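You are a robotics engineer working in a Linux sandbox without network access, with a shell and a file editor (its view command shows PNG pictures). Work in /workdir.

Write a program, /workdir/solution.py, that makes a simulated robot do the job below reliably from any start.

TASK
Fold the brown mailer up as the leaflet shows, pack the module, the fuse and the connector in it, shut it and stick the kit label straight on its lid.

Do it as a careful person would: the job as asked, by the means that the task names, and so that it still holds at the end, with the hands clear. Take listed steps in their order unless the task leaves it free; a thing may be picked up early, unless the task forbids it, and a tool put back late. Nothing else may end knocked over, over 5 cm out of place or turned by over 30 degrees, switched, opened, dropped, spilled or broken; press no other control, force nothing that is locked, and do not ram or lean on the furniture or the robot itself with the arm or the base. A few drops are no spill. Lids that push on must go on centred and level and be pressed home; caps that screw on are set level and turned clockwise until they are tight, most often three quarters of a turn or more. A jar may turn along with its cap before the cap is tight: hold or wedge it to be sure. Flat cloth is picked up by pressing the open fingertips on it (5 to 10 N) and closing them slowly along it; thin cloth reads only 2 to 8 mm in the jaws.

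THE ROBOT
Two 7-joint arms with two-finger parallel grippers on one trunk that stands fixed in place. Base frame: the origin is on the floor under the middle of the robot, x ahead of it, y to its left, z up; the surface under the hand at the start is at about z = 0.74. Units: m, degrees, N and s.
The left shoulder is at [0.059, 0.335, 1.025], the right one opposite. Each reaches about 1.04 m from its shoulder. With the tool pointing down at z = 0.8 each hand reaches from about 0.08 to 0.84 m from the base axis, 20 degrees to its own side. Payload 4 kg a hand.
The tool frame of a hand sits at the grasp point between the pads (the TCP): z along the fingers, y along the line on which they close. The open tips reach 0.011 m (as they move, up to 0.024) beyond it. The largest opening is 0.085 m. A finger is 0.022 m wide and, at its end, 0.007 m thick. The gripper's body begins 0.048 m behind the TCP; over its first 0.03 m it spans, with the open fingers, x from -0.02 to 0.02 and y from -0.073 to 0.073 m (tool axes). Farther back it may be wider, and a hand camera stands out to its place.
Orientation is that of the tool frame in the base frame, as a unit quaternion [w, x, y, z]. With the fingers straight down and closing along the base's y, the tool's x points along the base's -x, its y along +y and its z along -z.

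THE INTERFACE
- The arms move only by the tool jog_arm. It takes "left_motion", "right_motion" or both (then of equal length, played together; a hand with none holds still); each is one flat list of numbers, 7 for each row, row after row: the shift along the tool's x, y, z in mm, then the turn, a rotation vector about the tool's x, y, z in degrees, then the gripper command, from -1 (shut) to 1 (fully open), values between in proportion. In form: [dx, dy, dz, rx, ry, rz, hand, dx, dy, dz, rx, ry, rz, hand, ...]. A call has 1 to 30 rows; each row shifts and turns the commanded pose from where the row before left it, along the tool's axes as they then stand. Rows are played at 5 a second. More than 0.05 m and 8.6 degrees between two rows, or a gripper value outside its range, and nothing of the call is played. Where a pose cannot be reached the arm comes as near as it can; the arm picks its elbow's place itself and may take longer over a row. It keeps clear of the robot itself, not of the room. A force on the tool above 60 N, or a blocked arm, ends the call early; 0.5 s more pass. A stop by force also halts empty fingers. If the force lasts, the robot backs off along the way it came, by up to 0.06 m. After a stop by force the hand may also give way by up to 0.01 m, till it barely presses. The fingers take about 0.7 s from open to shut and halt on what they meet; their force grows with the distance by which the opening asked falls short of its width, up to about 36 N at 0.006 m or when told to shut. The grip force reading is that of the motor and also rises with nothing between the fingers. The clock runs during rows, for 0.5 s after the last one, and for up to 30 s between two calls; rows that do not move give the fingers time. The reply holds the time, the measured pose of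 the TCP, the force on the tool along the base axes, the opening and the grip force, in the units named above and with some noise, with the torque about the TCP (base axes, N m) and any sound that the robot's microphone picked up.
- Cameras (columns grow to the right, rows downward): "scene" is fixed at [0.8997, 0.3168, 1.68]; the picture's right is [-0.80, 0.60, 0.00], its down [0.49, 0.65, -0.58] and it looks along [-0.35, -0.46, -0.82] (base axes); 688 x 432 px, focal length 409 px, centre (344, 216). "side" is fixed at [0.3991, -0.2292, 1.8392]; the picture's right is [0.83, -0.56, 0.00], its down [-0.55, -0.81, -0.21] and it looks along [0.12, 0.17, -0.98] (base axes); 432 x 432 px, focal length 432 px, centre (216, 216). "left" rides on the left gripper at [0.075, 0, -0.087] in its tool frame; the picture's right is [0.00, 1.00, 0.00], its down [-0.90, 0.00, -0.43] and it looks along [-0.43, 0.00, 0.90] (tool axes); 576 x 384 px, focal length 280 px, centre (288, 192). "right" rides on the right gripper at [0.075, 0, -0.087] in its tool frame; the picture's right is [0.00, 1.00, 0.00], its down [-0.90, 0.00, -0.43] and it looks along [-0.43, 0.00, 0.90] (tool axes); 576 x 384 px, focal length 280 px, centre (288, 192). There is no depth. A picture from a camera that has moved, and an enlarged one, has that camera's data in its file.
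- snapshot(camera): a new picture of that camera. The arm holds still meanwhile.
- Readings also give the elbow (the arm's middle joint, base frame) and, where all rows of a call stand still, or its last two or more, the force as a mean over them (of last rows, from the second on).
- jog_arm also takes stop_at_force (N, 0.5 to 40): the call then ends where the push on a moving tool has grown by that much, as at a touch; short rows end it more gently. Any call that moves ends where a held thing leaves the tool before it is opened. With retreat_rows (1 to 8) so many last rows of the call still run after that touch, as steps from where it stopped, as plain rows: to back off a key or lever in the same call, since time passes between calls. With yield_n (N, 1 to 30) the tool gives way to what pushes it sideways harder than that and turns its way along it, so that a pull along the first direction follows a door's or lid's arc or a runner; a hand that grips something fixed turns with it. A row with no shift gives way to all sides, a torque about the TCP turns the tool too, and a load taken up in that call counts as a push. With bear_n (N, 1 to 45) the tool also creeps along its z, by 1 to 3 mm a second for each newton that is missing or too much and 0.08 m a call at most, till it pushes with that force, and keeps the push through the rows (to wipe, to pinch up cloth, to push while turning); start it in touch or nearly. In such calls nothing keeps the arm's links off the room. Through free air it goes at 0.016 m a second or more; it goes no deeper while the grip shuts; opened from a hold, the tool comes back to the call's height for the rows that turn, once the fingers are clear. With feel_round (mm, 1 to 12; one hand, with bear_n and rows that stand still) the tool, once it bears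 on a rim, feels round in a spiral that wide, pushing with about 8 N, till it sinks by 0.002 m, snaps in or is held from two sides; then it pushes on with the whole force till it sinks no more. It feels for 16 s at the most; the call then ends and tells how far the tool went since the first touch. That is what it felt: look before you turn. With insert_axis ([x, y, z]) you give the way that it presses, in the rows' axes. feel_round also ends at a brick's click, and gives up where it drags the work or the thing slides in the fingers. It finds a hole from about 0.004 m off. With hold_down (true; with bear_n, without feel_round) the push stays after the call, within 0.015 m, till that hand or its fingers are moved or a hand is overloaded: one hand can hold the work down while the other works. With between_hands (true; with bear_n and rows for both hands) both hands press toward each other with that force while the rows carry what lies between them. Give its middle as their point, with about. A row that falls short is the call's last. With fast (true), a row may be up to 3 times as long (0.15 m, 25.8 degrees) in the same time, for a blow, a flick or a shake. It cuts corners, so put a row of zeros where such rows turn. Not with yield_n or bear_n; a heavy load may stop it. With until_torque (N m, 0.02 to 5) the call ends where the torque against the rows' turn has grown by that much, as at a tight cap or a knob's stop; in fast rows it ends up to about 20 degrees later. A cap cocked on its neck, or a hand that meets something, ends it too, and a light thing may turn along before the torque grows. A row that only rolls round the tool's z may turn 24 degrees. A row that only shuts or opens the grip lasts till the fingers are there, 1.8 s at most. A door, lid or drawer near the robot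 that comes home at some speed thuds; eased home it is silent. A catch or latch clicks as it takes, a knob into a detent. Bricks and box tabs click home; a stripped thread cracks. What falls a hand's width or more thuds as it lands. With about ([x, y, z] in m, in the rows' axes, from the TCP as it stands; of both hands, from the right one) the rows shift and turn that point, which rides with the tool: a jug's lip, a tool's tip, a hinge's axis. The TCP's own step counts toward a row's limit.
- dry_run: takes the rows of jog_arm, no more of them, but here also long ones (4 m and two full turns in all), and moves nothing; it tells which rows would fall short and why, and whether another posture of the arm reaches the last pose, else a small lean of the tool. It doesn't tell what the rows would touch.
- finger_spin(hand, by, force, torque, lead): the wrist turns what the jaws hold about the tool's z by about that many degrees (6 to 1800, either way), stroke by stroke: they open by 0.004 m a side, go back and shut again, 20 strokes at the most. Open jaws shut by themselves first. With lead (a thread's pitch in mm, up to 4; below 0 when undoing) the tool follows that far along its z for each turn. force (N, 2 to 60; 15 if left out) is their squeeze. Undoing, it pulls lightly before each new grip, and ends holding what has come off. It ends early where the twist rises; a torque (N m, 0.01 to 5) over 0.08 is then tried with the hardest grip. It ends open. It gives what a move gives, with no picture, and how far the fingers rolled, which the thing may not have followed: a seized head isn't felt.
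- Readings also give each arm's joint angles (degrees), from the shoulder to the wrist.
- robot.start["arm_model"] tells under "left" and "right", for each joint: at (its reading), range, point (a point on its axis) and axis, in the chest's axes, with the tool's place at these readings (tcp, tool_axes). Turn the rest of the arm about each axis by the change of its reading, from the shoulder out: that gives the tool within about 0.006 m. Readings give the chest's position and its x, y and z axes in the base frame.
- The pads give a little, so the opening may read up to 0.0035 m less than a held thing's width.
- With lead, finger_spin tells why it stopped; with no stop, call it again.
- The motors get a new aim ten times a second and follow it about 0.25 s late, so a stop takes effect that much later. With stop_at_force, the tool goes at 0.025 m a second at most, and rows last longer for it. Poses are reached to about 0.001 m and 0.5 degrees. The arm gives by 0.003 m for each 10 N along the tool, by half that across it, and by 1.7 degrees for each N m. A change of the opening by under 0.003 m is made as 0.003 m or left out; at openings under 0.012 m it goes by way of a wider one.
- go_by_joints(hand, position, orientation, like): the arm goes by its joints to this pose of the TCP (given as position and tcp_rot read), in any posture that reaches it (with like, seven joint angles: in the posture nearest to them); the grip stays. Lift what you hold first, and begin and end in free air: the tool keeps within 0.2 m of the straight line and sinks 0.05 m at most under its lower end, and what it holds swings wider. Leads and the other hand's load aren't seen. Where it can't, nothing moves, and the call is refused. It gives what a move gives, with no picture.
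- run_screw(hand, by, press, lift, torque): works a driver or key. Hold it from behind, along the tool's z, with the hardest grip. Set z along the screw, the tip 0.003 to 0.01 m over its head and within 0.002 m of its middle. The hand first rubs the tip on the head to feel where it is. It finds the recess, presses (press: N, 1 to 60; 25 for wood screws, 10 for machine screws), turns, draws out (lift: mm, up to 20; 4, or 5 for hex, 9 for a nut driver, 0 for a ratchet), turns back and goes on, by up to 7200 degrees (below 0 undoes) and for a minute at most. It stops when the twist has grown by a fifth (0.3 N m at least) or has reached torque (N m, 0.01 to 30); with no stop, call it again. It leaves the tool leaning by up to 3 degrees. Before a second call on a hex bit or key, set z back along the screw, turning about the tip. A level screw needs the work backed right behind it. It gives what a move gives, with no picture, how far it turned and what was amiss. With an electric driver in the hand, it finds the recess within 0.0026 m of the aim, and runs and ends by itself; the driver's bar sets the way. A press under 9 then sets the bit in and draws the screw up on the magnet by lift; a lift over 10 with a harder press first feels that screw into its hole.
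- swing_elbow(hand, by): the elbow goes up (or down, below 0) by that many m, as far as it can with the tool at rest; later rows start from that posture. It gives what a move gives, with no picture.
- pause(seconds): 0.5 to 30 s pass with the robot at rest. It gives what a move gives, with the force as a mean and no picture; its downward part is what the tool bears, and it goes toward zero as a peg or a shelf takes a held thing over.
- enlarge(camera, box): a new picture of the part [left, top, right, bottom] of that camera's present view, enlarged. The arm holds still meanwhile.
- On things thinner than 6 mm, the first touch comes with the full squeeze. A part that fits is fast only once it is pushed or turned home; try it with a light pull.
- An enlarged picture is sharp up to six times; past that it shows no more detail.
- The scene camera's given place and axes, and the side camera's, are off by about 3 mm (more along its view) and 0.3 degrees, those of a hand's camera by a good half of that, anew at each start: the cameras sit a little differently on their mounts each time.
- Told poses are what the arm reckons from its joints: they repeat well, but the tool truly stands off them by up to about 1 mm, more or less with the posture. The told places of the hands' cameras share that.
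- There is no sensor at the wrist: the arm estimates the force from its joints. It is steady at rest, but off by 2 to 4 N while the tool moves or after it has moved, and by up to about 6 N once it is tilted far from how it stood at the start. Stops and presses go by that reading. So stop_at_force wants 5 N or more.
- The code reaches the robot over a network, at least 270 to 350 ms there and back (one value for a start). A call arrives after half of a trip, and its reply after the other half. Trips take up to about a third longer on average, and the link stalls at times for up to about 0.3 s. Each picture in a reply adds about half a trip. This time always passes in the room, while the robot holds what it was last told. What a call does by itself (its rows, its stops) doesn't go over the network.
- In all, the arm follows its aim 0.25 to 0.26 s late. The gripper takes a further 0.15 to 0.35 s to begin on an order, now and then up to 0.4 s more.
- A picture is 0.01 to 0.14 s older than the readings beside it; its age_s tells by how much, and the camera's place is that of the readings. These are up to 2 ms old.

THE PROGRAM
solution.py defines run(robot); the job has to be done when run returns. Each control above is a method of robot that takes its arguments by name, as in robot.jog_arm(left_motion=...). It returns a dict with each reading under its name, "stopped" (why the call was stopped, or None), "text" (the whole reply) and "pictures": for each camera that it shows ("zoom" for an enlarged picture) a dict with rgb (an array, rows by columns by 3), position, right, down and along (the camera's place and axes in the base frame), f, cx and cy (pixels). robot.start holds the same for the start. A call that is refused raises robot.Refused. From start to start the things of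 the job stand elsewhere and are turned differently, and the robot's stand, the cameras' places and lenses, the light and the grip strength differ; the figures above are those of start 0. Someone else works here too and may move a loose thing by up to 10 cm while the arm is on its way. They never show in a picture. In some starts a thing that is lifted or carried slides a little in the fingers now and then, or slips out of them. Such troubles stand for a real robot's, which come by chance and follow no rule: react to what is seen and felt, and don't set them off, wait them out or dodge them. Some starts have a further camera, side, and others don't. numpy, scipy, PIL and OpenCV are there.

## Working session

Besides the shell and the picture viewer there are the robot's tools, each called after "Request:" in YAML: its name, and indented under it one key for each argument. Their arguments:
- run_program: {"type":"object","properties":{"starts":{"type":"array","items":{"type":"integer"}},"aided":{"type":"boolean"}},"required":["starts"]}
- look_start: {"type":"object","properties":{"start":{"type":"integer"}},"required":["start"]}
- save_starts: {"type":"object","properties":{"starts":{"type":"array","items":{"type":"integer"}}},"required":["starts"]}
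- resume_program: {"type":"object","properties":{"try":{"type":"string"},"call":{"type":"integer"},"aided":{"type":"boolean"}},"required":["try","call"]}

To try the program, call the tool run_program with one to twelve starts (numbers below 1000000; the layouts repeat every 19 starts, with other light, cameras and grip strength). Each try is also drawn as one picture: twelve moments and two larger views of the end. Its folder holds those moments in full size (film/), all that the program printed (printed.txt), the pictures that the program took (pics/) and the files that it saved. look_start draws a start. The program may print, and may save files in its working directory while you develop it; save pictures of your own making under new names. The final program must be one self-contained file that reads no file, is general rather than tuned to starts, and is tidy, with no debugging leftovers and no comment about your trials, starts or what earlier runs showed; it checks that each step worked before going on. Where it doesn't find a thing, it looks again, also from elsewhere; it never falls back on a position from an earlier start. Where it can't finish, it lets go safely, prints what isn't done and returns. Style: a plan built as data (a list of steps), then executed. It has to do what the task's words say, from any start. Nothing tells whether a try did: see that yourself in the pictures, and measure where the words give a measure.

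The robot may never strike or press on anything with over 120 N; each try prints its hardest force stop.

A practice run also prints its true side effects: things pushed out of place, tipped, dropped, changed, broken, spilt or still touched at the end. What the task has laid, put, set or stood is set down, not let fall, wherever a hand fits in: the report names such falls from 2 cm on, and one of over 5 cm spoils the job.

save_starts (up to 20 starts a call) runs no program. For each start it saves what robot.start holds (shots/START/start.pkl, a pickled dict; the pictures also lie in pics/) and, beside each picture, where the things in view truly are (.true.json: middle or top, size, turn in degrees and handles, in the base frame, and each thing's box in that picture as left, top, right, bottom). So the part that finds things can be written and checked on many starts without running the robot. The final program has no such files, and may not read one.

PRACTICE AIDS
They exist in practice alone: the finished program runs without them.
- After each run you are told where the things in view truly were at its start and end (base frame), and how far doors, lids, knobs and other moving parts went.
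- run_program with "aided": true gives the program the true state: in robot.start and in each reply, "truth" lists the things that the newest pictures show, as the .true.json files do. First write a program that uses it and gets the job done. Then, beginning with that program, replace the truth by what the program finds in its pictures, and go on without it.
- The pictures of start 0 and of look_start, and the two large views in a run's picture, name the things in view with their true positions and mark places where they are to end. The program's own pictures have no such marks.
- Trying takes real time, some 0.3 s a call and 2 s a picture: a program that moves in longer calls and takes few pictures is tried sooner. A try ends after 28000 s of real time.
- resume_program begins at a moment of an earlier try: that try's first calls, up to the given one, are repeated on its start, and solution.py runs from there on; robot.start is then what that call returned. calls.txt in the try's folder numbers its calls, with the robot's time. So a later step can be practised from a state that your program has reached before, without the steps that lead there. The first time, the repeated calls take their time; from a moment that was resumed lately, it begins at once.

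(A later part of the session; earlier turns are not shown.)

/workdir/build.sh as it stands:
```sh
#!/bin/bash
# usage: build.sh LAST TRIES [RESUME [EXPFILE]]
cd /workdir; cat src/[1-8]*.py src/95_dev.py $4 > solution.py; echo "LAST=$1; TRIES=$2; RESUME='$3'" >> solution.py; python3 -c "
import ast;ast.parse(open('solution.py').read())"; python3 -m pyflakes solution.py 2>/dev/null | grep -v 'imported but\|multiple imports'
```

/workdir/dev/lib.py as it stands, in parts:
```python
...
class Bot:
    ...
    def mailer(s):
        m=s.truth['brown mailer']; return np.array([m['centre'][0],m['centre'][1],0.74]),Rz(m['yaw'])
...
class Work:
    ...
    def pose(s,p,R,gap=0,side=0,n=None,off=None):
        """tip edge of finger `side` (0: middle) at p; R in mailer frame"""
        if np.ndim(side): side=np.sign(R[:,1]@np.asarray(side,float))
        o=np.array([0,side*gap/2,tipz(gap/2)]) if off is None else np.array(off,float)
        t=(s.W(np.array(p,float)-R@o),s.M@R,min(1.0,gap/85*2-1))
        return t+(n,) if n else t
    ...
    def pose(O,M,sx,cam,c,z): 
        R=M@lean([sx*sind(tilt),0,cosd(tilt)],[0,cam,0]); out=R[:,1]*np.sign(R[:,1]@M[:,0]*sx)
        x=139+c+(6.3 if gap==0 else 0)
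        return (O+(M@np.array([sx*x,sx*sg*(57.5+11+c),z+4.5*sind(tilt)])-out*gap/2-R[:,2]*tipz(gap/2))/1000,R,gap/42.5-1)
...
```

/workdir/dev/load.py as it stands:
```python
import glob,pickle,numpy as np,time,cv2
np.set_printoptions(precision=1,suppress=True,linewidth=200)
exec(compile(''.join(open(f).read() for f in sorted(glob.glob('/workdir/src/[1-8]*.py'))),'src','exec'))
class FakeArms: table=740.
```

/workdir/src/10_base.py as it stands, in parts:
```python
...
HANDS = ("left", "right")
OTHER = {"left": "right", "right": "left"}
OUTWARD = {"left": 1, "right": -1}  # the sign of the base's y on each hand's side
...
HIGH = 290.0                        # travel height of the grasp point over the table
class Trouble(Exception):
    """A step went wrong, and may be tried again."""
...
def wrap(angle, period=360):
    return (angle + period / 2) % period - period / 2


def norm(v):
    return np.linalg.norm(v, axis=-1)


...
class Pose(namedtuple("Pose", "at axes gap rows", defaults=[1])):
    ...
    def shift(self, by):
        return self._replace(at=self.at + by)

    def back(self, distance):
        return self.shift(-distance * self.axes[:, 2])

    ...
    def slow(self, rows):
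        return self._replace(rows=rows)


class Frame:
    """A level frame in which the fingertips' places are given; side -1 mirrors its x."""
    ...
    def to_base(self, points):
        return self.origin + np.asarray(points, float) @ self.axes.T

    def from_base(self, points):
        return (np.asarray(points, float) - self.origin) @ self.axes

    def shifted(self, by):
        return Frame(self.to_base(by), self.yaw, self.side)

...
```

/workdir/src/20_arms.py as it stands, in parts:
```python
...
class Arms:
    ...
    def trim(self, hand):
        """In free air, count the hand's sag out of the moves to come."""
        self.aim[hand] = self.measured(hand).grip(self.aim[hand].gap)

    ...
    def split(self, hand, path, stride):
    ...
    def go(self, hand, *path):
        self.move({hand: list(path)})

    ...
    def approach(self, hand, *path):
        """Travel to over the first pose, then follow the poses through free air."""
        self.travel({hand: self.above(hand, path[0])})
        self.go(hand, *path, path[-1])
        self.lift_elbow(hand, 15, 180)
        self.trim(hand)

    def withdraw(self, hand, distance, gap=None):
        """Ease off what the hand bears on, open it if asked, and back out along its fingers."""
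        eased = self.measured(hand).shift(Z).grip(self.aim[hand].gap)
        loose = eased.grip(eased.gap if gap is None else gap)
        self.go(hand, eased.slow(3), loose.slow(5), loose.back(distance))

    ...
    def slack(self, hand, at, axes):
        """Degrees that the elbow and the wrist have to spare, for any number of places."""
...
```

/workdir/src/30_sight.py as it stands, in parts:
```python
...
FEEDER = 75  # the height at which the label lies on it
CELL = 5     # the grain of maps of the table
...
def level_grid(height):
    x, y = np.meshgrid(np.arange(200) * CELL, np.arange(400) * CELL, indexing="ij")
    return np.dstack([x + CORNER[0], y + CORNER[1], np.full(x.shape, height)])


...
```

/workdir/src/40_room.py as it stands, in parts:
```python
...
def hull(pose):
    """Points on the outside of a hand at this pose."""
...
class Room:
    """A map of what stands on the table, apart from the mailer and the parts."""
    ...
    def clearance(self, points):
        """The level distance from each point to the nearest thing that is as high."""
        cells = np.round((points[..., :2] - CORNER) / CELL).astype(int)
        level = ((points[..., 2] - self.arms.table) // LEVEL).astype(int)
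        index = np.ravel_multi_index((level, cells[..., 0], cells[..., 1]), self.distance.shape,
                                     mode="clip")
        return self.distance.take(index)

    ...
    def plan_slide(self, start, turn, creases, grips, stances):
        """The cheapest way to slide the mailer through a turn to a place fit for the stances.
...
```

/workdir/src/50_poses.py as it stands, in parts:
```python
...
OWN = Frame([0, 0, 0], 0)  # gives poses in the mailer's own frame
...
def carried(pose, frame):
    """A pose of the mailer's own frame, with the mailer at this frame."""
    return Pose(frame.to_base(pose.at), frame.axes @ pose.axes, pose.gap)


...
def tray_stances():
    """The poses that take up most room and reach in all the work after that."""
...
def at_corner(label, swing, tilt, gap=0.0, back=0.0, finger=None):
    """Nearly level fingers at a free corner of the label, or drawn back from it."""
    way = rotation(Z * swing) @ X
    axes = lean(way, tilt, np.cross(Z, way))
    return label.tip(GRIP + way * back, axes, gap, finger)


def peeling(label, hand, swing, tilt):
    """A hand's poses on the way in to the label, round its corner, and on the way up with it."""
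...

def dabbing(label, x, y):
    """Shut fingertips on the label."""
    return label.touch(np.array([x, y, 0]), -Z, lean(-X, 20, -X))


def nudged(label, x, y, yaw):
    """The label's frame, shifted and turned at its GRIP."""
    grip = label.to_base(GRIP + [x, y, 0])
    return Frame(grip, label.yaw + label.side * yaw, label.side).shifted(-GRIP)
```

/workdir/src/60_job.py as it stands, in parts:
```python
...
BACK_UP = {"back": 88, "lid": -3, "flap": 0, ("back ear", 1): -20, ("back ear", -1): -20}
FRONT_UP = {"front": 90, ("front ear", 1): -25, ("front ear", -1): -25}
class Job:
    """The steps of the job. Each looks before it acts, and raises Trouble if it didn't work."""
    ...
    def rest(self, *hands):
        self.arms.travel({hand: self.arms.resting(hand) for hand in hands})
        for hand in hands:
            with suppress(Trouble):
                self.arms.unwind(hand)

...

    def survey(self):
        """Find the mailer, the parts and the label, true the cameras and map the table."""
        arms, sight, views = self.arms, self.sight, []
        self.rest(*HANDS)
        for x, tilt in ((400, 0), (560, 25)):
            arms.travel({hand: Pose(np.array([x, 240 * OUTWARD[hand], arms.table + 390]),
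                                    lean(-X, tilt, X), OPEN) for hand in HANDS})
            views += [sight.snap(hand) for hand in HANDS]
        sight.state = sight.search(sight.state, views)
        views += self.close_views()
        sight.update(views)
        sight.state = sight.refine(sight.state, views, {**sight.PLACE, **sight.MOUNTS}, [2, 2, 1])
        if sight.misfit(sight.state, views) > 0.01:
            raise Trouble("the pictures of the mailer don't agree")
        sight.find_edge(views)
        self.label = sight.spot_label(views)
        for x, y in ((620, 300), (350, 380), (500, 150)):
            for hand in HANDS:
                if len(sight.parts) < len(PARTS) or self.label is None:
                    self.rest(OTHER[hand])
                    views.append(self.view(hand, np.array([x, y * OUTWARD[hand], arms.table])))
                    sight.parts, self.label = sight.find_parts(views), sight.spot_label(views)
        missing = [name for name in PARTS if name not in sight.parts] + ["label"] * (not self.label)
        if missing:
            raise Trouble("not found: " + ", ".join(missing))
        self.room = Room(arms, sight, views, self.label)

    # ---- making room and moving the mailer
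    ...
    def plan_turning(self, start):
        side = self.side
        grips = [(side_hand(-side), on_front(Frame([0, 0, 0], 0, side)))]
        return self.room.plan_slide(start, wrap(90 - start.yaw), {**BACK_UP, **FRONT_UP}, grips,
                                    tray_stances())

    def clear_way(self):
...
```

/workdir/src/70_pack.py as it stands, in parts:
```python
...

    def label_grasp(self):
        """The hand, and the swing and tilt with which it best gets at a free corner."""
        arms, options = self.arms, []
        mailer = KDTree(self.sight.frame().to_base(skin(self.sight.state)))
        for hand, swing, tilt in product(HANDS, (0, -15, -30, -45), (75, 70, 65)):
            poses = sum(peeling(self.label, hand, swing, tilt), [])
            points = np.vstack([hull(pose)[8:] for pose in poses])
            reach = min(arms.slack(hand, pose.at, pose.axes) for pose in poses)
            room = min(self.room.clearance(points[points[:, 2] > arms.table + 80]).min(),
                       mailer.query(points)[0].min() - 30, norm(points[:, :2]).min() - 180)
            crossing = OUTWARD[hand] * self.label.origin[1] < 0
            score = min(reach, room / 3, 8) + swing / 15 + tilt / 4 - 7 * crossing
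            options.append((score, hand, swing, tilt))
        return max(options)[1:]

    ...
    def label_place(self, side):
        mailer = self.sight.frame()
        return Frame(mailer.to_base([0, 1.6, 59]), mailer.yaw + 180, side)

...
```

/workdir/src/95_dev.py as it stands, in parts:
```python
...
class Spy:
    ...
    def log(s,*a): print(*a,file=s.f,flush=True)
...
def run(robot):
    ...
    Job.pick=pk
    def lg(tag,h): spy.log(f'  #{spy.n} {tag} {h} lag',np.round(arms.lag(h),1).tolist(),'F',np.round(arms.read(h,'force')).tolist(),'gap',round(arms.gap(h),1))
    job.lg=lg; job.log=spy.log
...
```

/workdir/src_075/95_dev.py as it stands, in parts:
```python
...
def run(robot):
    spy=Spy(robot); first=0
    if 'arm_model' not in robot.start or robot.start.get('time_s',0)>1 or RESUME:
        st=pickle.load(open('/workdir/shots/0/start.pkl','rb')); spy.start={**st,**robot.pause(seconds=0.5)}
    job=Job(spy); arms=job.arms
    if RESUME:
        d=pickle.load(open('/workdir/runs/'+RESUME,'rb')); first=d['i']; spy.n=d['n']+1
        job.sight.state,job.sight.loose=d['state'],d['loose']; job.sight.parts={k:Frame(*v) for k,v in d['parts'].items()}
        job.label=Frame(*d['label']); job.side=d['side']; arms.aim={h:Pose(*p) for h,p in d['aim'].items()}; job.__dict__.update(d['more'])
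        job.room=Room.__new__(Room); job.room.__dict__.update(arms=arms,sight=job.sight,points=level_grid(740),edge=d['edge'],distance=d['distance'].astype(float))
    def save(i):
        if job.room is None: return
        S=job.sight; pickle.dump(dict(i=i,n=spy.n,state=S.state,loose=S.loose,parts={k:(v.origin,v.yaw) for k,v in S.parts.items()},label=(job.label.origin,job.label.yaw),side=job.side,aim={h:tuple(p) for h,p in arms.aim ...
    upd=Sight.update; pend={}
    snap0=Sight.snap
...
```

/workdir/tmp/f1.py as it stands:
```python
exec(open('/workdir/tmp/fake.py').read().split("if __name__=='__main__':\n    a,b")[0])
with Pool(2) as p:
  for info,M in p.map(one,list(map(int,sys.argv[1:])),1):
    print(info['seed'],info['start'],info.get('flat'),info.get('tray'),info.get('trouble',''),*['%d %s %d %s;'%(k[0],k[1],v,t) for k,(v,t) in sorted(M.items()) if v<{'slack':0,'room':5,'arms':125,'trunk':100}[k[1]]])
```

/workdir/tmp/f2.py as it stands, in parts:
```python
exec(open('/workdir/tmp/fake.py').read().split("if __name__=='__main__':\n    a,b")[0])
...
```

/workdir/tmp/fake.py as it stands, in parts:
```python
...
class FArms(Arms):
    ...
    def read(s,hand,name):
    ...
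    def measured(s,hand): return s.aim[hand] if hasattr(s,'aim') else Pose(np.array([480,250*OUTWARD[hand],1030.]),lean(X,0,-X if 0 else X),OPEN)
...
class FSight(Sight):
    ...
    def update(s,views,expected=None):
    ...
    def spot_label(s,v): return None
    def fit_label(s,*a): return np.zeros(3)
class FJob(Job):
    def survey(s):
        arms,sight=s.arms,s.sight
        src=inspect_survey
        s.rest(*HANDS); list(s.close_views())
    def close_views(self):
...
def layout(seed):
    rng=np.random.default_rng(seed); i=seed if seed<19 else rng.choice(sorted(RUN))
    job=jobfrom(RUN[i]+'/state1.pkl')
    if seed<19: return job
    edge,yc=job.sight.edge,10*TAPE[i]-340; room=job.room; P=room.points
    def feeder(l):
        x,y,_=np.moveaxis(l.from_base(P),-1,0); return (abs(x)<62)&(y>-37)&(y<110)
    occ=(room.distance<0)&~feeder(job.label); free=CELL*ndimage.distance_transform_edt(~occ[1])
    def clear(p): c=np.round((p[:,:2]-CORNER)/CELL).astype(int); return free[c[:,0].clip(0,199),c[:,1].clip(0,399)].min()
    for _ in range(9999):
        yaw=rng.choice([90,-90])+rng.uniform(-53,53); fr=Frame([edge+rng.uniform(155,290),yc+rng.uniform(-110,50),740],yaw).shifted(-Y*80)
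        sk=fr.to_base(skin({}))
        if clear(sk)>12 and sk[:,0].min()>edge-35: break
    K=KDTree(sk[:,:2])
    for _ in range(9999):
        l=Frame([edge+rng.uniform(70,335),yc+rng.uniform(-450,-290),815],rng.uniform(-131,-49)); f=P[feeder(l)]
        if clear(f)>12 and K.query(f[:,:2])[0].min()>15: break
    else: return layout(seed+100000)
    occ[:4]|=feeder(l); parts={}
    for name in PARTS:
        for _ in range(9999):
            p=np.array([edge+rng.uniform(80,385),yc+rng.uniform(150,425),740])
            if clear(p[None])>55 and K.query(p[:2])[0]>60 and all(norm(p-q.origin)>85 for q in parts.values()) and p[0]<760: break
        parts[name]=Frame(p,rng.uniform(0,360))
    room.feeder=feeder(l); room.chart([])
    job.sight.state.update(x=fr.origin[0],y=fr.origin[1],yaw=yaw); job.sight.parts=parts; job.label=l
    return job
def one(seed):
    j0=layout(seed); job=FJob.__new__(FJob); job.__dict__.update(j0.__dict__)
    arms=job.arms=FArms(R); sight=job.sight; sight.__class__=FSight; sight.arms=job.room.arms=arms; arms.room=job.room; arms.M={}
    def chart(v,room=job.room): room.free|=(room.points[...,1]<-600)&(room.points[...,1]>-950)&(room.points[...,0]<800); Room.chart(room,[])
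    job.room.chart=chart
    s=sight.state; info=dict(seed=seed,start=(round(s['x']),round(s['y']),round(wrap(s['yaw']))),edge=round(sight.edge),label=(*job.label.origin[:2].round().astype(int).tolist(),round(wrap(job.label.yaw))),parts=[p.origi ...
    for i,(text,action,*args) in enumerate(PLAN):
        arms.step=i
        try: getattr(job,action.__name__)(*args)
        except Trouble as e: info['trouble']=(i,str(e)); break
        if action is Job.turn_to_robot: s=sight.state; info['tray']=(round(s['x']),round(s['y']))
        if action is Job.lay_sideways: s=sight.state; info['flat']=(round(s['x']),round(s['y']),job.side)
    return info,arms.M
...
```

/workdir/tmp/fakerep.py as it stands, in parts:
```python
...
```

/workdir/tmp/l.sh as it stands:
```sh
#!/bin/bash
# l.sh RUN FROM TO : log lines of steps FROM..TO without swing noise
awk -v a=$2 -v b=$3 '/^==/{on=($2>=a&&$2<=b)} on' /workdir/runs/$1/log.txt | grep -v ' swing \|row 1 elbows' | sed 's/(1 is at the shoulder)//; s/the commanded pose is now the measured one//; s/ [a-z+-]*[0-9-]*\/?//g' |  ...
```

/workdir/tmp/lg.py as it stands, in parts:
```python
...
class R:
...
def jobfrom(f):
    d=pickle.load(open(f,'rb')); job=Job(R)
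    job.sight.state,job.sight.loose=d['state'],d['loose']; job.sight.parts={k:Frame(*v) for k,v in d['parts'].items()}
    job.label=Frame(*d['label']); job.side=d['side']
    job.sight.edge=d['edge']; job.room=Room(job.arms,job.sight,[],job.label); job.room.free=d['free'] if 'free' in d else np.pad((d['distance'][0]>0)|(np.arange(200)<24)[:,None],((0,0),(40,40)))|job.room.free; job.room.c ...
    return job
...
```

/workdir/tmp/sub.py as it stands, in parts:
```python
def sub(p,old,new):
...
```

```bash
cd /workdir && python3 tmp/f1.py 64 65 93 133 113 135 66 34 136 8; timeout 500 python3 tmp/fake.py 140 200 C; python3 tmp/fakerep.py C
```

```text
64 (334, -112, -88) (454, -12, 1) (434, -12)  20 slack -29 r:lay_label;
65 (686, -131, 92) (566, 9, 1) (496, -1)  20 slack -13 r:lay_label;
93 (537, -107, -85) (577, 3, 1) (497, 3)  20 slack -70 r:approach<take_label<lay_label;
133 (374, -70, -89) (454, 20, 1) (464, -30)  20 slack -7 r:lay_label;
113 (436, -60, 53) (426, -10, -1) (426, 0) 
135 (396, -141, -67) (456, -1, 1) (456, -41) 
66 (707, -49, 86) (567, -19, -1) (487, 1)  3 room -20 r:slide<lay_sideways; 20 slack -3 r:lay_label;
34 (450, 85, 129) (420, 65, -1) (350, 115)  3 room -5 r:slide<lay_sideways; 17 slack -6 r:approach<fold_wing;
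136 (627, -168, 44) (577, -8, -1) (497, 2) 
8 (389, 10, -60) (459, 0, -1) (399, 0)  20 slack -20 r:lay_label;
455.5850713253021
164 (632, -205, 75) e 350 L (672, -513, -59) (542, -65, -1) (462, -45)  20 slack -53 r:approach<take_label<lay_label;
178 (599, -142, 50) e 350 L (664, -512, -54) (539, -62, -1) (459, -52)  20 slack -77 r:approach<take_label<lay_label;
183 (589, -211, -47) e 400 L (720, -493, -114) (579, -21, -1) (499, -1)  2 slack -17 l:pick<put_aside<clear_way;
187 (650, -183, 74) e 350 L (652, -522, -72) (540, -63, -1) (460, -53)  20 slack -24 r:lay_label;
193 (500, 14, 95) e 200 L (469, -387, -84) (410, 4, -1) (410, 24)  3 room -10 r:slide<lay_sideways; 14 room -5 l:set_down<park<pack<pack;
5 of 60
```

```bash
cd /workdir && python3 - <<'E'
exec(open('/workdir/tmp/lg.py').read().split("if __name__")[0])
m=R.start['arm_model']['right']; print(m['range']); j=Job(R); print(j.arms.links,j.arms.shoulder)
E
tmp/l.sh 085_start27 19 20; python3 tmp/f2.py 8 20 slack 0;  python3 tmp/f2.py 64 20 slack -10; python3 tmp/f2.py 187 20 slack -10
```

```text
[[-175.0, 175.0], [-126.0, 126.0], [-175.0, 175.0], [2.0, 145.0], [-175.0, 175.0], [-117.0, 117.0], [-175.0, 175.0]]
[420.8 314.5 309.5] {'left': array([  59.4,  335.1, 1024.7]), 'right': array([  57.7, -335. , 1024.7])}
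== 19 lay the label on the lid #469 t=1231 [14, 30, 144] [14, -26, 143]
  #473 label fit [-2.5, -2.8, -2.6]
  #475 label fit [-2.4, -2.9, -2.5]
  #483 l (418,22,89) err 0.2 -0.3 -0.8 mis 0 L90/91
  #483 label fit [-3.0, 0.4, -1.7]
== 20 press the label down #490 t=1291 [9, 33, 145] [9, -34, 145]
  #499 l (419,22,89) err 1.2 -0.4 -0.6 mis 0 L90/91
  #499 label fit [4.4, 1.0, 1.6]
-6 r:lay_label [384. -97. 948.] [ 0.4  0.8 -0.4] [ 0.9 -0.4 -0. ] wrist [ 263. -352. 1071.] hull 15 [ 436. -221.  962.] [ 380.  380. 1030.]
-12 r:lay_label [362. -41. 949.] [ 0.5  0.8 -0.4] [ 0.9 -0.5 -0. ] wrist [ 223. -283. 1079.] hull 15 [ 404. -168.  966.] [ 380.  380. 1030.]
-14 r:lay_label [362. -41. 899.] [ 0.5  0.8 -0.4] [ 0.9 -0.5  0. ] wrist [ 223. -283. 1029.] hull 15 [ 404. -168.  916.] [ 380.  380. 1030.]
-14 r:lay_label [362. -41. 899.] [ 0.5  0.8 -0.4] [ 0.9 -0.5  0. ] wrist [ 223. -283. 1029.] hull 15 [ 404. -168.  916.] [ 380.  380. 1030.]
-13 r:lay_label [363. -39. 887.] [ 0.5  0.8 -0.4] [ 0.9 -0.5  0. ] wrist [ 224. -281. 1017.] hull 15 [ 405. -166.  904.] [397.  29. 934.]
-12 r:lay_label [365. -36. 862.] [ 0.5  0.8 -0.4] [ 0.9 -0.5  0. ] wrist [ 226. -277.  992.] hull 15 [ 407. -163.  879.] [397.  29. 934.]
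-11 r:lay_label [365. -35. 844.] [ 0.5  0.8 -0.4] [ 0.9 -0.5  0. ] wrist [ 226. -277.  974.] hull 11 [ 338. -122.  818.] [397.  29. 934.]
-11 r:lay_label [364. -37. 834.] [ 0.5  0.8 -0.4] [ 0.9 -0.5  0. ] wrist [ 225. -279.  964.] hull 11 [ 337. -125.  808.] [397.  29. 934.]
{'seed': 8, 'start': (389, 10, -60), 'edge': 250, 'label': (520, -345, -60), 'parts': [[390, 284], [538, 254], [633, 288]], 'flat': (459, 0, -1), 'tray': (399, 0)}
-14 r:lay_label [401. -78. 949.] [ 0.6  0.7 -0.4] [ 0.7 -0.7 -0. ] wrist [ 211. -282. 1079.] hull 3 [421. -71. 932.] [ 380.  380. 1030.]
-15 r:lay_label [393. -50. 924.] [ 0.6  0.6 -0.4] [ 0.7 -0.7  0. ] wrist [ 196. -247. 1054.] hull 3 [414. -45. 907.] [ 380.  380. 1030.]
-16 r:lay_label [393. -50. 899.] [ 0.6  0.6 -0.4] [ 0.7 -0.7  0. ] wrist [ 196. -247. 1029.] hull 2 [419. -40. 896.] [ 380.  380. 1030.]
-15 r:lay_label [394. -49. 887.] [ 0.6  0.6 -0.4] [ 0.7 -0.7  0. ] wrist [ 197. -246. 1017.] hull 3 [415. -43. 869.] [432.  16. 934.]
-14 r:lay_label [397. -46. 862.] [ 0.6  0.6 -0.4] [ 0.7 -0.7  0. ] wrist [ 200. -243.  992.] hull 2 [423. -36. 859.] [432.  16. 934.]
-13 r:lay_label [398. -45. 844.] [ 0.6  0.6 -0.4] [ 0.7 -0.7  0. ] wrist [ 200. -243.  974.] hull 3 [418. -40. 827.] [432.  16. 934.]
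-13 r:lay_label [396. -47. 834.] [ 0.6  0.6 -0.4] [ 0.7 -0.7  0. ] wrist [ 198. -244.  964.] hull 3 [417. -42. 817.] [432.  16. 934.]
-12 r:lay_label [394. -49. 825.] [ 0.6  0.6 -0.4] [ 0.7 -0.7  0. ] wrist [ 197. -246.  955.] hull 3 [415. -43. 807.] [432.  16. 934.]
{'seed': 64, 'start': (334, -112, -88), 'edge': 250, 'label': (547, -486, -50), 'parts': [[521, 141], [458, 253], [344, 364]], 'flat': (454, -12, 1), 'tray': (434, -12)}
-11 r:lay_label [ 430. -118.  949.] [ 0.6  0.7 -0.4] [ 0.7 -0.7 -0. ] wrist [ 235. -319. 1076.] hull 3 [ 451. -112.  931.] [ 380.  380. 1030.]
-14 r:lay_label [419. -91. 924.] [ 0.6  0.6 -0.4] [ 0.7 -0.7  0. ] wrist [ 222. -288. 1054.] hull 2 [445. -81. 921.] [ 380.  380. 1030.]
-14 r:lay_label [419. -91. 899.] [ 0.6  0.6 -0.4] [ 0.7 -0.7  0. ] wrist [ 222. -288. 1029.] hull 2 [445. -81. 896.] [ 380.  380. 1030.]
-14 r:lay_label [420. -89. 887.] [ 0.6  0.6 -0.4] [ 0.7 -0.7  0. ] wrist [ 223. -287. 1017.] hull 3 [441. -84. 869.] [459. -24. 934.]
-12 r:lay_label [423. -87. 862.] [ 0.6  0.6 -0.4] [ 0.7 -0.7  0. ] wrist [ 226. -284.  992.] hull 2 [449. -76. 859.] [459. -24. 934.]
-12 r:lay_label [424. -86. 844.] [ 0.6  0.6 -0.4] [ 0.7 -0.7  0. ] wrist [ 226. -283.  974.] hull 11 [ 375. -163.  818.] [459. -24. 934.]
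-11 r:lay_label [422. -88. 834.] [ 0.6  0.6 -0.4] [ 0.7 -0.7  0. ] wrist [ 225. -285.  964.] hull 2 [448. -78. 831.] [459. -24. 934.]
-11 r:lay_label [420. -89. 825.] [ 0.6  0.6 -0.4] [ 0.7 -0.7  0. ] wrist [ 223. -287.  955.] hull 2 [446. -79. 822.] [459. -24. 934.]
{'seed': 187, 'start': (650, -183, 74), 'edge': 350, 'label': (652, -522, -72), 'parts': [[586, 231], [665, 176], [454, 242]], 'flat': (540, -63, -1), 'tray': (460, -53)}
```

```bash
cd /workdir && awk '/^== 19/{on=1} on' runs/085_start27/log.txt | cut -c1-250; for r in runs/08[58]_start*; do echo -n "$r "; awk '/^== 19/{on=1} on' $r/log.txt | grep -c "out of\|short"; done | tr '\n' ' '; ls runs/*start27 runs/*_start8 runs/*start46 -d
```

```text
== 19 lay the label on the lid #469 t=1231 [14, 30, 144] [14, -26, 143]
  #472 swing right [24, -30, 141]
  #472 right hand  row 1 elbows [0.0883, 0.334, 1.4449] [0.2352, -0.3019, 1.4071] at [0.3797, 0.3795, 1.0302] [0.5418, -0.3325, 1.0307]
  #473 label fit [-2.5, -2.8, -2.6]
  #475 label fit [-2.4, -2.9, -2.5]
  #483 l (418,22,89) err 0.2 -0.3 -0.8 mis 0 L90/91
  #483 label fit [-3.0, 0.4, -1.7]
== 20 press the label down #490 t=1291 [9, 33, 145] [9, -34, 145]
  #499 l (419,22,89) err 1.2 -0.4 -0.6 mis 0 L90/91
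  #499 label fit [4.4, 1.0, 1.6]
== end #499 t=1328
runs/085_start20 0 runs/085_start21 0 runs/085_start23 0 runs/085_start26 0 runs/085_start27 0 runs/085_start28 0 runs/085_start29 0 runs/085_start30 0 runs/085_start34 0 runs/085_start35 0 runs/085_start37 0 runs/085_start41 0 runs/088_start43 0 runs/088_start44 0 runs/088_start47 0 runs/088_start50 0 runs/088_start51 0 runs/088_start52 0 runs/088_start53 0 runs/088_start54 0 runs/088_start55 0 runs/088_start56 0 runs/088_start57 0 runs/088_start60 0 runs/068_start8
runs/076_start8
runs/077_start8
runs/085_start27ls: cannot access 'runs/*start46': No such file or directory
```

```bash
cd /workdir && cat > exp/a.py <<'E'
def EXP(job):
    arms,sight=job.arms,job.sight
    job.rest(*HANDS)
    for (x,y),swing in (((419,22),-30),((399,0),-30),((434,-12),-45)):
        frame=Frame([x,y,740+59],270,1)
        def laying(back, height, gap=0): return at_corner(frame, swing, 65, gap, back, -Z).shift(Z * height)
        try:
            arms.approach('right',laying(0,200),laying(0,140))
            for p in (laying(0,90),laying(-1,11),laying(38,11),laying(60,45)):
                arms.go('right',p); job.log(x,y,swing,'slack',round(arms.slack('right',p.at,p.axes)),'span',round(norm(p.back(309.5).at-arms.shoulder['right'])),'off',(arms.measured('right').at-p.at).round(1),arms.read('right','joint angles').round().tolist())
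        except Trouble as e: job.log('trouble',e)
        job.rest('right')
E
./build.sh 21 1 088_start57/state1.pkl exp/a.py
```

```text
(no output)
```

Request:
resume_program:
  try: "088_start57"
  call: 18
  aided: true

```text
start 57: the program ran to its end; ended at 113 s after 30 calls; force stops 0; side effects: none; picture: runs/096_start57/film.png
truly, at the start (base frame, m): brown mailer middle [0.513, -0.129, 0.741], turned -67.0 degrees; module middle [0.537, 0.188, 0.749], turned -176.0 degrees; brown mailer inside top [0.517, -0.127, 0.743], turned -67.0 degrees; fuse middle [0.585, 0.272, 0.75], turned 85.0 degrees; connector middle [0.705, 0.144, 0.751], turned -105.0 degrees; kit label middle [0.488, -0.444, 0.815], turned -123.0 degrees; brown mailer left inner wall middle [0.442, 0.041, 0.741], turned to 0.0 degrees (shut 90.0, open 0.0); brown mailer left back ear middle [0.548, 0.007, 0.741], turned to 0.0 degrees (shut 90.0, open 0.0); brown mailer left wall top middle [0.455, 0.012, 0.741], turned to 0.0 degrees (shut 90.0, open 0.0); brown mailer left lid wing middle [0.632, 0.03, 0.741], turned to 0.0 degrees (shut 90.0, open 0.0); brown mailer left outer wall middle [0.467, -0.018, 0.741], turned to -0.0 degrees (shut 90.0, open 0.0); brown mailer front wall middle [0.435, -0.162, 0.741], turned to 0.0 degrees (shut 90.0, open 0.0); brown mailer left front ear middle [0.392, -0.058, 0.741], turned to -0.0 degrees (shut 90.0, open 0.0); brown mailer back wall middle [0.592, -0.096, 0.741], turned to -0.0 degrees (shut 90.0, open 0.0); brown mailer lid middle [0.67, -0.064, 0.741], turned to -0.0 degrees (shut 90.0, open 0.0); brown mailer right front ear middle [0.479, -0.265, 0.741], turned to -0.0 degrees (shut 90.0, open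 0.0)
truly, at the end (base frame, m): brown mailer middle [0.513, -0.129, 0.741], turned -67.0 degrees; module middle [0.537, 0.188, 0.749], turned -176.0 degrees; brown mailer inside top [0.517, -0.127, 0.743], turned -67.0 degrees; fuse middle [0.585, 0.272, 0.75], turned 85.0 degrees; connector middle [0.705, 0.144, 0.751], turned -105.0 degrees; kit label middle [0.488, -0.444, 0.815], turned -123.0 degrees; label feeder middle [0.528, -0.47, 0.777], turned -123.0 degrees; brown mailer right front ear middle [0.479, -0.265, 0.741], turned to -0.0 degrees (shut 90.0, open 0.0); brown mailer right inner wall middle [0.584, -0.299, 0.741], turned to 0.0 degrees (shut 90.0, open 0.0); brown mailer right wall top middle [0.572, -0.27, 0.741], turned to 0.0 degrees (shut 90.0, open 0.0); brown mailer front wall middle [0.435, -0.162, 0.741], turned to 0.0 degrees (shut 90.0, open 0.0); brown mailer right outer wall middle [0.559, -0.24, 0.741], turned to -0.0 degrees (shut 90.0, open 0.0); brown mailer right back ear middle [0.634, -0.2, 0.741], turned to 0.0 degrees (shut 90.0, open 0.0); brown mailer left front ear middle [0.392, -0.058, 0.741], turned to -0.0 degrees (shut 90.0, open 0.0); brown mailer left inner wall middle [0.442, 0.041, 0.741], turned to 0.0 degrees (shut 90.0, open 0.0)
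truly, parts that move: brown mailer left inner wall turns from 90 (shut) to 0 (open) degrees: 0 at the start, 0 to 0 on the way, 0 at the end; brown mailer left back ear turns from 90 (shut) to 0 (open) degrees: 0 at the start, 0 to 0 on the way, 0 at the end; brown mailer left wall top turns from 90 (shut) to 0 (open) degrees: 0 at the start, 0 to 0 on the way, 0 at the end; brown mailer left lid wing turns from 90 (shut) to 0 (open) degrees: 0 at the start, 0 to 0 on the way, 0 at the end; brown mailer left outer wall turns from 90 (shut) to 0 (open) degrees: -0 at the start, -0 to -0 on the way, -0 at the end; brown mailer front wall turns from 90 (shut) to 0 (open) degrees: 0 at the start, 0 to 0 on the way, 0 at the end; brown mailer left front ear turns from 90 (shut) to 0 (open) degrees: -0 at the start, -0 to -0 on the way, -0 at the end; brown mailer back wall turns from 90 (shut) to 0 (open) degrees: -0 at the start, -0 to -0 on the way, -0 at the end
```

```bash
cd /workdir && cut -c1-220 runs/096_start57/log.txt
```

```text
  #22 right hand  row 8 (row 8: joint 4 at its end (1 is at the shoulder); short by 0.01 m and 5.0 degrees) elbows [0.087, 0.3391, 1.4451] [0.1129, -0.324, 1.4421] at [0.3803, 0.3788, 1.0296] [0.3811, -0.0278, 1.0107]
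  #23 right hand  row 1 (row 1: joint 4 at its end (1 is at the shoulder); short by 0.015 m and 2.0 degrees) elbows [0.087, 0.3391, 1.4451] [0.1229, -0.3341, 1.441] at [0.3803, 0.3787, 1.0296] [0.3798, -0.0262, 1.009]
  #24 right hand  row 1 (row 1: joint 4 at its end (1 is at the shoulder); short by 0.014 m and 2.0 degrees) elbows [0.087, 0.3391, 1.4451] [0.1351, -0.3522, 1.4379] at [0.3804, 0.3787, 1.0296] [0.3807, -0.0254, 1.0071]
  #25 right hand  row 1 (row 1: joint 4 at its end (1 is at the shoulder); short by 0.028 m and 4.0 degrees) elbows [0.087, 0.3391, 1.4451] [0.1461, -0.3649, 1.4352] at [0.3802, 0.3789, 1.0295] [0.3802, -0.0253, 1.006]
  #26 right hand  row 1 (row 1: joint 4 at its end (1 is at the shoulder); short by 0.027 m and 2.0 degrees) elbows [0.087, 0.3391, 1.4451] [0.1691, -0.398, 1.4259] at [0.3802, 0.379, 1.0295] [0.3807, -0.0248, 1.004]
  #27 right hand  row 1 (row 1: joint 4 at its end (1 is at the shoulder); short by 0.027 m and 2.0 degrees) elbows [0.087, 0.3391, 1.4451] [0.1749, -0.406, 1.4231] at [0.3801, 0.379, 1.0296] [0.381, -0.0251, 1.0035]
trouble the right hand can't reach its pose
  #29 JOINTS swing_elbow right [-71, 14, -75, 104, -165, -72, 172]
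  #29 swing right [8, -43, 143]
  #29 right hand  row 1 elbows [0.087, 0.3391, 1.4451] [0.0831, -0.4272, 1.434] at [0.3801, 0.379, 1.0296] [0.3801, -0.3798, 1.0299]
  #30 JOINTS jog_arm right [-42, 6, -83, 109, -173, -71, 106]
  #31 right hand  row 8 (row 8: joint 4 at its end (1 is at the shoulder); short by 0.017 m and 8.0 degrees) elbows [0.087, 0.3391, 1.4451] [0.1182, -0.4471, 1.4249] at [0.3801, 0.379, 1.0296] [0.3562, -0.0553, 1.0126]
  #32 right hand  row 1 (row 1: joint 4 at its end (1 is at the shoulder); short by 0.018 m and 4.0 degrees) elbows [0.087, 0.3391, 1.4451] [0.1262, -0.4529, 1.422] at [0.3802, 0.379, 1.0295] [0.3574, -0.054, 1.0119]
  #33 right hand  row 1 (row 1: joint 4 at its end (1 is at the shoulder); short by 0.017 m and 4.0 degrees) elbows [0.087, 0.3391, 1.4451] [0.1349, -0.4622, 1.4168] at [0.3802, 0.379, 1.0295] [0.3586, -0.0536, 1.0117]
  #34 right hand  row 1 (row 1: joint 4 at its end (1 is at the shoulder); short by 0.016 m and 4.0 degrees) elbows [0.087, 0.3391, 1.4451] [0.1519, -0.479, 1.408] at [0.3802, 0.379, 1.0296] [0.3593, -0.0531, 1.0106]
  #35 swing right [11, -41, 143]
  #35 right hand  row 1 elbows [0.087, 0.3391, 1.4451] [0.1081, -0.4149, 1.4341] at [0.3801, 0.379, 1.0296] [0.3593, -0.053, 1.0109]
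  #36 right hand  row 1 (row 1: joint 4 at its end (1 is at the shoulder); short by 0.016 m and 4.0 degrees) elbows [0.087, 0.3391, 1.4451] [0.131, -0.4491, 1.422] at [0.3802, 0.379, 1.0296] [0.3604, -0.0525, 1.0103]
  #37 right hand  row 1 (row 1: joint 4 at its end (1 is at the shoulder); short by 0.016 m and 4.0 degrees) elbows [0.087, 0.3391, 1.4451] [0.143, -0.4631, 1.4151] at [0.3801, 0.379, 1.0296] [0.361, -0.0516, 1.0101]
trouble the right hand can't reach its pose
  #39 JOINTS swing_elbow right [-68, 12, -69, 105, -168, -71, 175]
  #39 swing right [8, -41, 144]
  #39 right hand  row 1 elbows [0.087, 0.3391, 1.4451] [0.083, -0.4121, 1.4369] at [0.3801, 0.3789, 1.0297] [0.3806, -0.3801, 1.0277]
  #40 JOINTS jog_arm right [-32, 8, -77, 108, -172, -70, 88]
  #41 right hand  row 7 (row 7: joint 4 at its end (1 is at the shoulder); short by 0.005 m and 3.0 degrees) elbows [0.087, 0.3391, 1.4451] [0.0521, -0.3582, 1.4451] at [0.3801, 0.379, 1.0296] [0.3786, -0.0657, 1.012]
  #42 right hand  row 1 (row 1: joint 4 at its end (1 is at the shoulder); short by 0.01 m and 5.0 degrees) elbows [0.087, 0.3391, 1.4451] [0.0559, -0.3621, 1.4451] at [0.3802, 0.3789, 1.0295] [0.3792, -0.0647, 1.0121]
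  #43 right hand  row 1 (row 1: joint 4 at its end (1 is at the shoulder); short by 0.01 m and 5.0 degrees) elbows [0.087, 0.3391, 1.4451] [0.0718, -0.3809, 1.4428] at [0.3801, 0.379, 1.0296] [0.3801, -0.0643, 1.0128]
  #44 JOINTS jog_arm right [-59, 10, -95, 145, -177, 18, 100]
  #44 right hand  row 1 (row 1: joint 4, 5 at its end (1 is at the shoulder); short by 0.009 m and 5.0 degrees) elbows [0.087, 0.3391, 1.4451] [0.0832, -0.3919, 1.4408] at [0.3801, 0.379, 1.0296] [0.3809, -0.0632, 1.013]
  #45 JOINTS jog_arm right [-57, 10, -93, 145, -176, 19, 99]
  #45 right hand  row 1 (row 1: joint 4, 5 at its end (1 is at the shoulder); short by 0.008 m and 5.0 degrees) elbows [0.087, 0.3391, 1.4451] [0.086, -0.3909, 1.441] at [0.3801, 0.379, 1.0296] [0.3822, -0.0619, 1.0136]
  #46 JOINTS jog_arm right [-55, 10, -92, 145, -176, 19, 99]
  #46 right hand  row 1 (row 1: joint 4, 5 at its end (1 is at the shoulder); short by 0.007 m and 4.0 degrees) elbows [0.087, 0.3391, 1.4451] [0.087, -0.389, 1.4408] at [0.3801, 0.379, 1.0296] [0.3838, -0.0601, 1.0139]
trouble the right hand can't reach its pose
  #48 JOINTS swing_elbow right [-67, 13, -69, 104, -168, -72, 175]
  #48 swing right [8, -41, 144]
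  #48 right hand  row 1 elbows [0.087, 0.3391, 1.4451] [0.0848, -0.414, 1.4359] at [0.3801, 0.379, 1.0296] [0.3819, -0.3802, 1.0287]
```

```bash
cd /workdir && cp src_bak_1630/40_room.py src_bak_1630/70_pack.py src_bak_1630/95_dev.py src/ && python3 - <<'E'
exec(open('tmp/sub.py').read())
sub('60_job.py','''        self.room = Room(arms, sight, views, self.label)
''','''        views.append(self.view_label(-Y * np.sign(self.label.origin[1]), HIGH - FEEDER))
        self.room = Room(arms, sight, views, self.label)
''')
sub('60_job.py','''    def survey(self):
''','''    def view_label(self, camera, distance):
        hand = "right" if self.label.origin[1] < 0 else "left"
        self.rest(OTHER[hand])
        return self.view(hand, self.label.to_base(Y * 25), camera, distance)

    def survey(self):
''')
sub('60_job.py','''        return self.room.plan_slide(start, wrap(90 - start.yaw), {**BACK_UP, **FRONT_UP}, grips,
                                    tray_stances())
''','''        hand, swing, _ = self.label_grasp(Frame([520, 0, self.arms.table], 90))
        return self.room.plan_slide(start, wrap(90 - start.yaw), {**BACK_UP, **FRONT_UP}, grips,
                                    tray_stances() + label_stances(hand, swing))
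''')
sub('50_poses.py','''def dabbing(label, x, y):
''','''def label_place(mailer, side=1):
    """Where the label belongs on the shut lid."""
    return Frame(mailer.to_base([0, 1.6, 59]), mailer.yaw + 180, side)


def laying(place, swing, back, height, gap=0.0):
    """The fingers that hold the label's corner, over its place or drawn back from there."""
    return at_corner(place, swing, 65, gap, back, -Z).shift(Z * height)


def label_stances(hand, swing):
    """The poses in which the wrist comes nearest to the shoulder in laying the label."""
    place = label_place(OWN, -OUTWARD[hand])
    return [(hand, laying(place, swing, *key)) for key in ((0, 90), (45, 50))]


def dabbing(label, x, y):
''')
s=open('src/70_pack.py').read(); i=s.index('    def label_grasp(self):')
s=s[:i]+'''    def label_grasp(self, mailer):
        """The hand, swing and tilt that best take a free corner and lay it on a mailer there."""
        arms, options = self.arms, []
        for hand, swing, tilt in product(HANDS, range(0, -61, -15), (75, 70, 65)):
            taking = sum(peeling(self.label, hand, swing, tilt), [])
            poses = taking + [carried(pose, mailer) for _, pose in label_stances(hand, swing)]
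            points = np.array([hull(pose)[8:] for pose in poses])
            beside = np.maximum(0, abs(mailer.from_base(points[:len(taking)])) - [92, 58, 60])
            reach = min(arms.slack(hand, pose.at, pose.axes) for pose in poses)
            room = min(self.room.clearance(points[points[..., 2] > arms.table + 80]).min(),
                       norm(beside).min() - 30, norm(points[..., :2]).min() - 180)
            crossing = OUTWARD[hand] * self.label.origin[1] < 0
            score = min(reach, room / 3, 8) + swing / 15 + tilt / 4 - 7 * crossing
            options.append((score, hand, swing, tilt))
        return max(options)[1:]

    def take_label(self):
        """Pinch the label at a corner that stands out from the feeder, and peel it off."""
        arms, sight = self.arms, self.sight
        for distance in (HIGH - FEEDER, 150):
            view = self.view_label(X, distance)
            guess = sight.spot_label([view]) or self.label
            self.label = nudged(guess, *sight.fit_label(view, guess))
        self.rest(*HANDS)
        hand, swing, tilt = self.label_grasp(sight.frame())
        way_in, (loose, shut), way_up = peeling(self.label, hand, swing, tilt)
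        arms.approach(hand, *way_in)
        arms.go(hand, loose.slow(4), shut.slow(6))
        self.way_back[hand] = [way_up[-1], shut.slow(8), loose.slow(5)]
        arms.go(hand, *way_up)
        self.grasp = hand, swing

    def lay_label(self):
        """Bring the label over the lid, see how it hangs, pin it down and slide the fingers out."""
        arms, sight = self.arms, self.sight
        if self.pinned:
            return
        if self.grasp is None:
            self.take_label()
        hand, swing = self.grasp
        pin, place = OTHER[hand], label_place(sight.frame(), -OUTWARD[hand])
        arms.go(hand, laying(place, swing, 0, 140), laying(place, swing, 0, 90))
        arms.trim(hand)
        view = self.view(pin, place.to_base(-X * 110), distance=HIGH - 59)
        sight.update([view])
        if norm(label_place(sight.frame()).origin - place.origin) > 5:
            raise Trouble("the mailer has been moved")
        try:
            hanging = sight.fit_label(view, place.shifted(Z * 90), True)
        except Trouble:
            self.grasp = None
            raise
        holding, pinning = partial(laying, nudged(place, *-hanging), swing), dabbing(place, -22, 0)
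        arms.approach(pin, pinning.shift(Z * 110))
        arms.go(hand, holding(-8, 40).slow(4), holding(-4, 25).slow(3), holding(-1, 11).slow(3))
        arms.go(pin, pinning.shift(Z * 15), pinning.shift(-Z * 6).slow(4))
        self.way_back, self.grasp, self.pinned = {}, None, True
        arms.go(hand, holding(-1, 11, 14).slow(5), holding(13, 11, 14).slow(4),
                holding(38, 11, 14).slow(4), holding(45, 50, 14))
        arms.withdraw(pin, 50)
        self.rest(*HANDS)

    def press_label(self):
        """Press the label down all over, and see that it lies straight."""
        place = label_place(self.sight.frame())
        self.arms.approach("left", dabbing(place, -36, 22).shift(Z * 30))
        self.arms.go("left", *[dabbing(place, x, y).shift(Z * z).slow(2) for x in (-36, -12, 12, 36)
                               for y in (22, 0, -22) for z in (8, -5, -5, 8)])
        view = self.view("left", place.origin, distance=190)
        self.rest("left")
        self.sight.update([view])
        x, y, yaw = self.sight.fit_label(view, label_place(self.sight.frame()))
        if max(abs(x), abs(y)) > 15 or abs(yaw) > 5:
            raise Trouble("the label isn't straight on the lid")

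'''
open('src/70_pack.py','w').write(s)
# harness
s=open('src/95_dev.py').read()
s=s.replace("first=d['i'];","old=d['distance'].shape[2]==320; first=d['i']+(old and d['i']>1); d['distance']=np.pad(d['distance'],((0,0),(0,0),(40*old,40*old)),'edge');")
s=s.replace("    def lg(tag,h):","""    lg0=Job.label_grasp
    def lgr(self,m):
        r=lg0(self,m); spy.log(f'  #{spy.n} grasp',r,m.origin[:2].round().tolist()); return r
    Job.label_grasp=lgr
    def lg(tag,h):""")
open('src/95_dev.py','w').write(s)
s=open('tmp/lg.py').read(); a=s.index("job.sight.edge=d['edge']; job.room=Room(job.arms"); b=s.index("\n",a)
s=s[:a]+"""job.sight.edge=d['edge']; job.room=Room.__new__(Room); P=level_grid(740); occ=d['distance']<0
    if occ.shape[2]==320:
        occ=np.pad(occ,((0,0),(0,0),(40,40)),'edge'); occ[:,(P[...,1]<-650)&(P[...,1]>-960)&(P[...,0]<750)&(P[...,0]>170)]=False
    job.room.__dict__.update(arms=job.arms,sight=job.sight,points=P,distance=np.array([CELL*(ndimage.distance_transform_edt(~o)-ndimage.distance_transform_edt(o)) for o in occ[:-1]]+[np.full(occ[0].shape,999)]))"""+s[b:]
open('tmp/lg.py','w').write(s)
s=open('tmp/fake.py').read()
s=s.replace("""    room.feeder=feeder(l); room.chart([])
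""","""    room.distance=np.array([CELL*(ndimage.distance_transform_edt(~o)-ndimage.distance_transform_edt(o)) for o in occ[:-1]]+[np.full(occ[0].shape,999)])
""")
a=s.index("    def chart(v"); b=s.index("    s=sight.state; info=dict(")
s=s[:a]+s[b:]
s=s.replace("s.rest(*HANDS); list(s.close_views())","s.rest(*HANDS); list(s.close_views()); s.view_label(Y,HIGH-FEEDER)")
s=s.replace("        if action is Job.lay_sideways:","        if action is Job.shut_lid: info['tray']+=job.label_grasp(sight.frame())\n        if action is Job.lay_sideways:")
open('tmp/fake.py','w').write(s)
E
python3 tmp/f1.py 0 1 2 3 4 5 6 7 8 9 10 11 12 13 14 15 16 17 18 64 65 93 133 164 178 187
```

```text
0 (514, -129, -67) (574, -9, 1) (494, 1, 'right', 0, 75) 
1 (356, -33, -63) (416, -3, -1) (446, 87, 'right', 0, 75) 
2 (501, -209, -83) (551, -59, -1) (461, -29, 'right', 0, 75) 
3 (532, -97, -99) (582, 13, 1) (502, 3, 'right', 0, 75) 
4 (448, 55, -71) (518, 55, -1) (378, 105, 'right', 0, 75)  17 slack -1 r:approach<fold_wing;
5 (289, 2, -88) (419, -8, -1) (389, 52, 'right', 0, 75) 
6 (419, 85, -116) (459, -15, -1) (469, 85, 'right', -15, 75) 
7 (469, 28, 61) (409, 18, -1) (399, 68, 'right', 0, 75) 
8 (389, 10, -60) (459, 0, -1) (479, 70, 'right', -15, 70) 
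9 (461, -43, 141) (461, 37, 1) (481, -33, 'right', -15, 75) 
10 (593, -166, 120) (543, 34, 1) (443, -46, 'right', 0, 75) 
11 (647, -23, 68) (577, 7, -1) (507, 47, 'right', 0, 75) 
12 (343, 21, -81) (403, -39, -1) (443, 21, 'right', 0, 75) 
13 (526, 26, -45) (516, 6, -1) (506, 46, 'right', 0, 75) 
14 (533, 72, -111) (563, 2, -1) (513, 42, 'right', 0, 75) 
15 (462, -96, 67) (422, -6, -1) (422, 34, 'right', 0, 75) 
16 (354, 113, -108) (424, -7, -1) (454, 83, 'left', -15, 70) 
17 (599, -126, 107) (579, -36, 1) (489, -6, 'right', 0, 75) 
18 (615, 11, 139) (575, -9, 1) (505, 1, 'left', 0, 70) 
64 (334, -112, -88) (454, -12, 1) (434, -12, 'left', 0, 75)  20 arms 63 approach<take_label<lay_label;
65 (686, -131, 92) (566, 9, 1) (496, -1, 'left', 0, 75)  20 arms 56 approach<take_label<lay_label;
93 (537, -107, -85) (577, 3, 1) (517, 13, 'right', -60, 75)  20 slack -6 r:lay_label;
133 (374, -70, -89) (454, 20, 1) (484, 50, 'left', 0, 75)  20 arms 105 approach<take_label<lay_label;
164 (632, -205, 75) (542, -65, -1) (542, -35, 'right', -60, 75)  19 slack -45 l:shut_lid; 20 slack -9 r:lay_label;
178 (599, -142, 50) (539, -62, -1) (539, -32, 'right', -60, 75)  19 slack -41 l:shut_lid; 20 slack -9 r:lay_label;
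187 (650, -183, 74) (540, -63, -1) (530, -43, 'right', -45, 75)  19 slack -39 l:shut_lid; 20 slack -6 r:lay_label;
```

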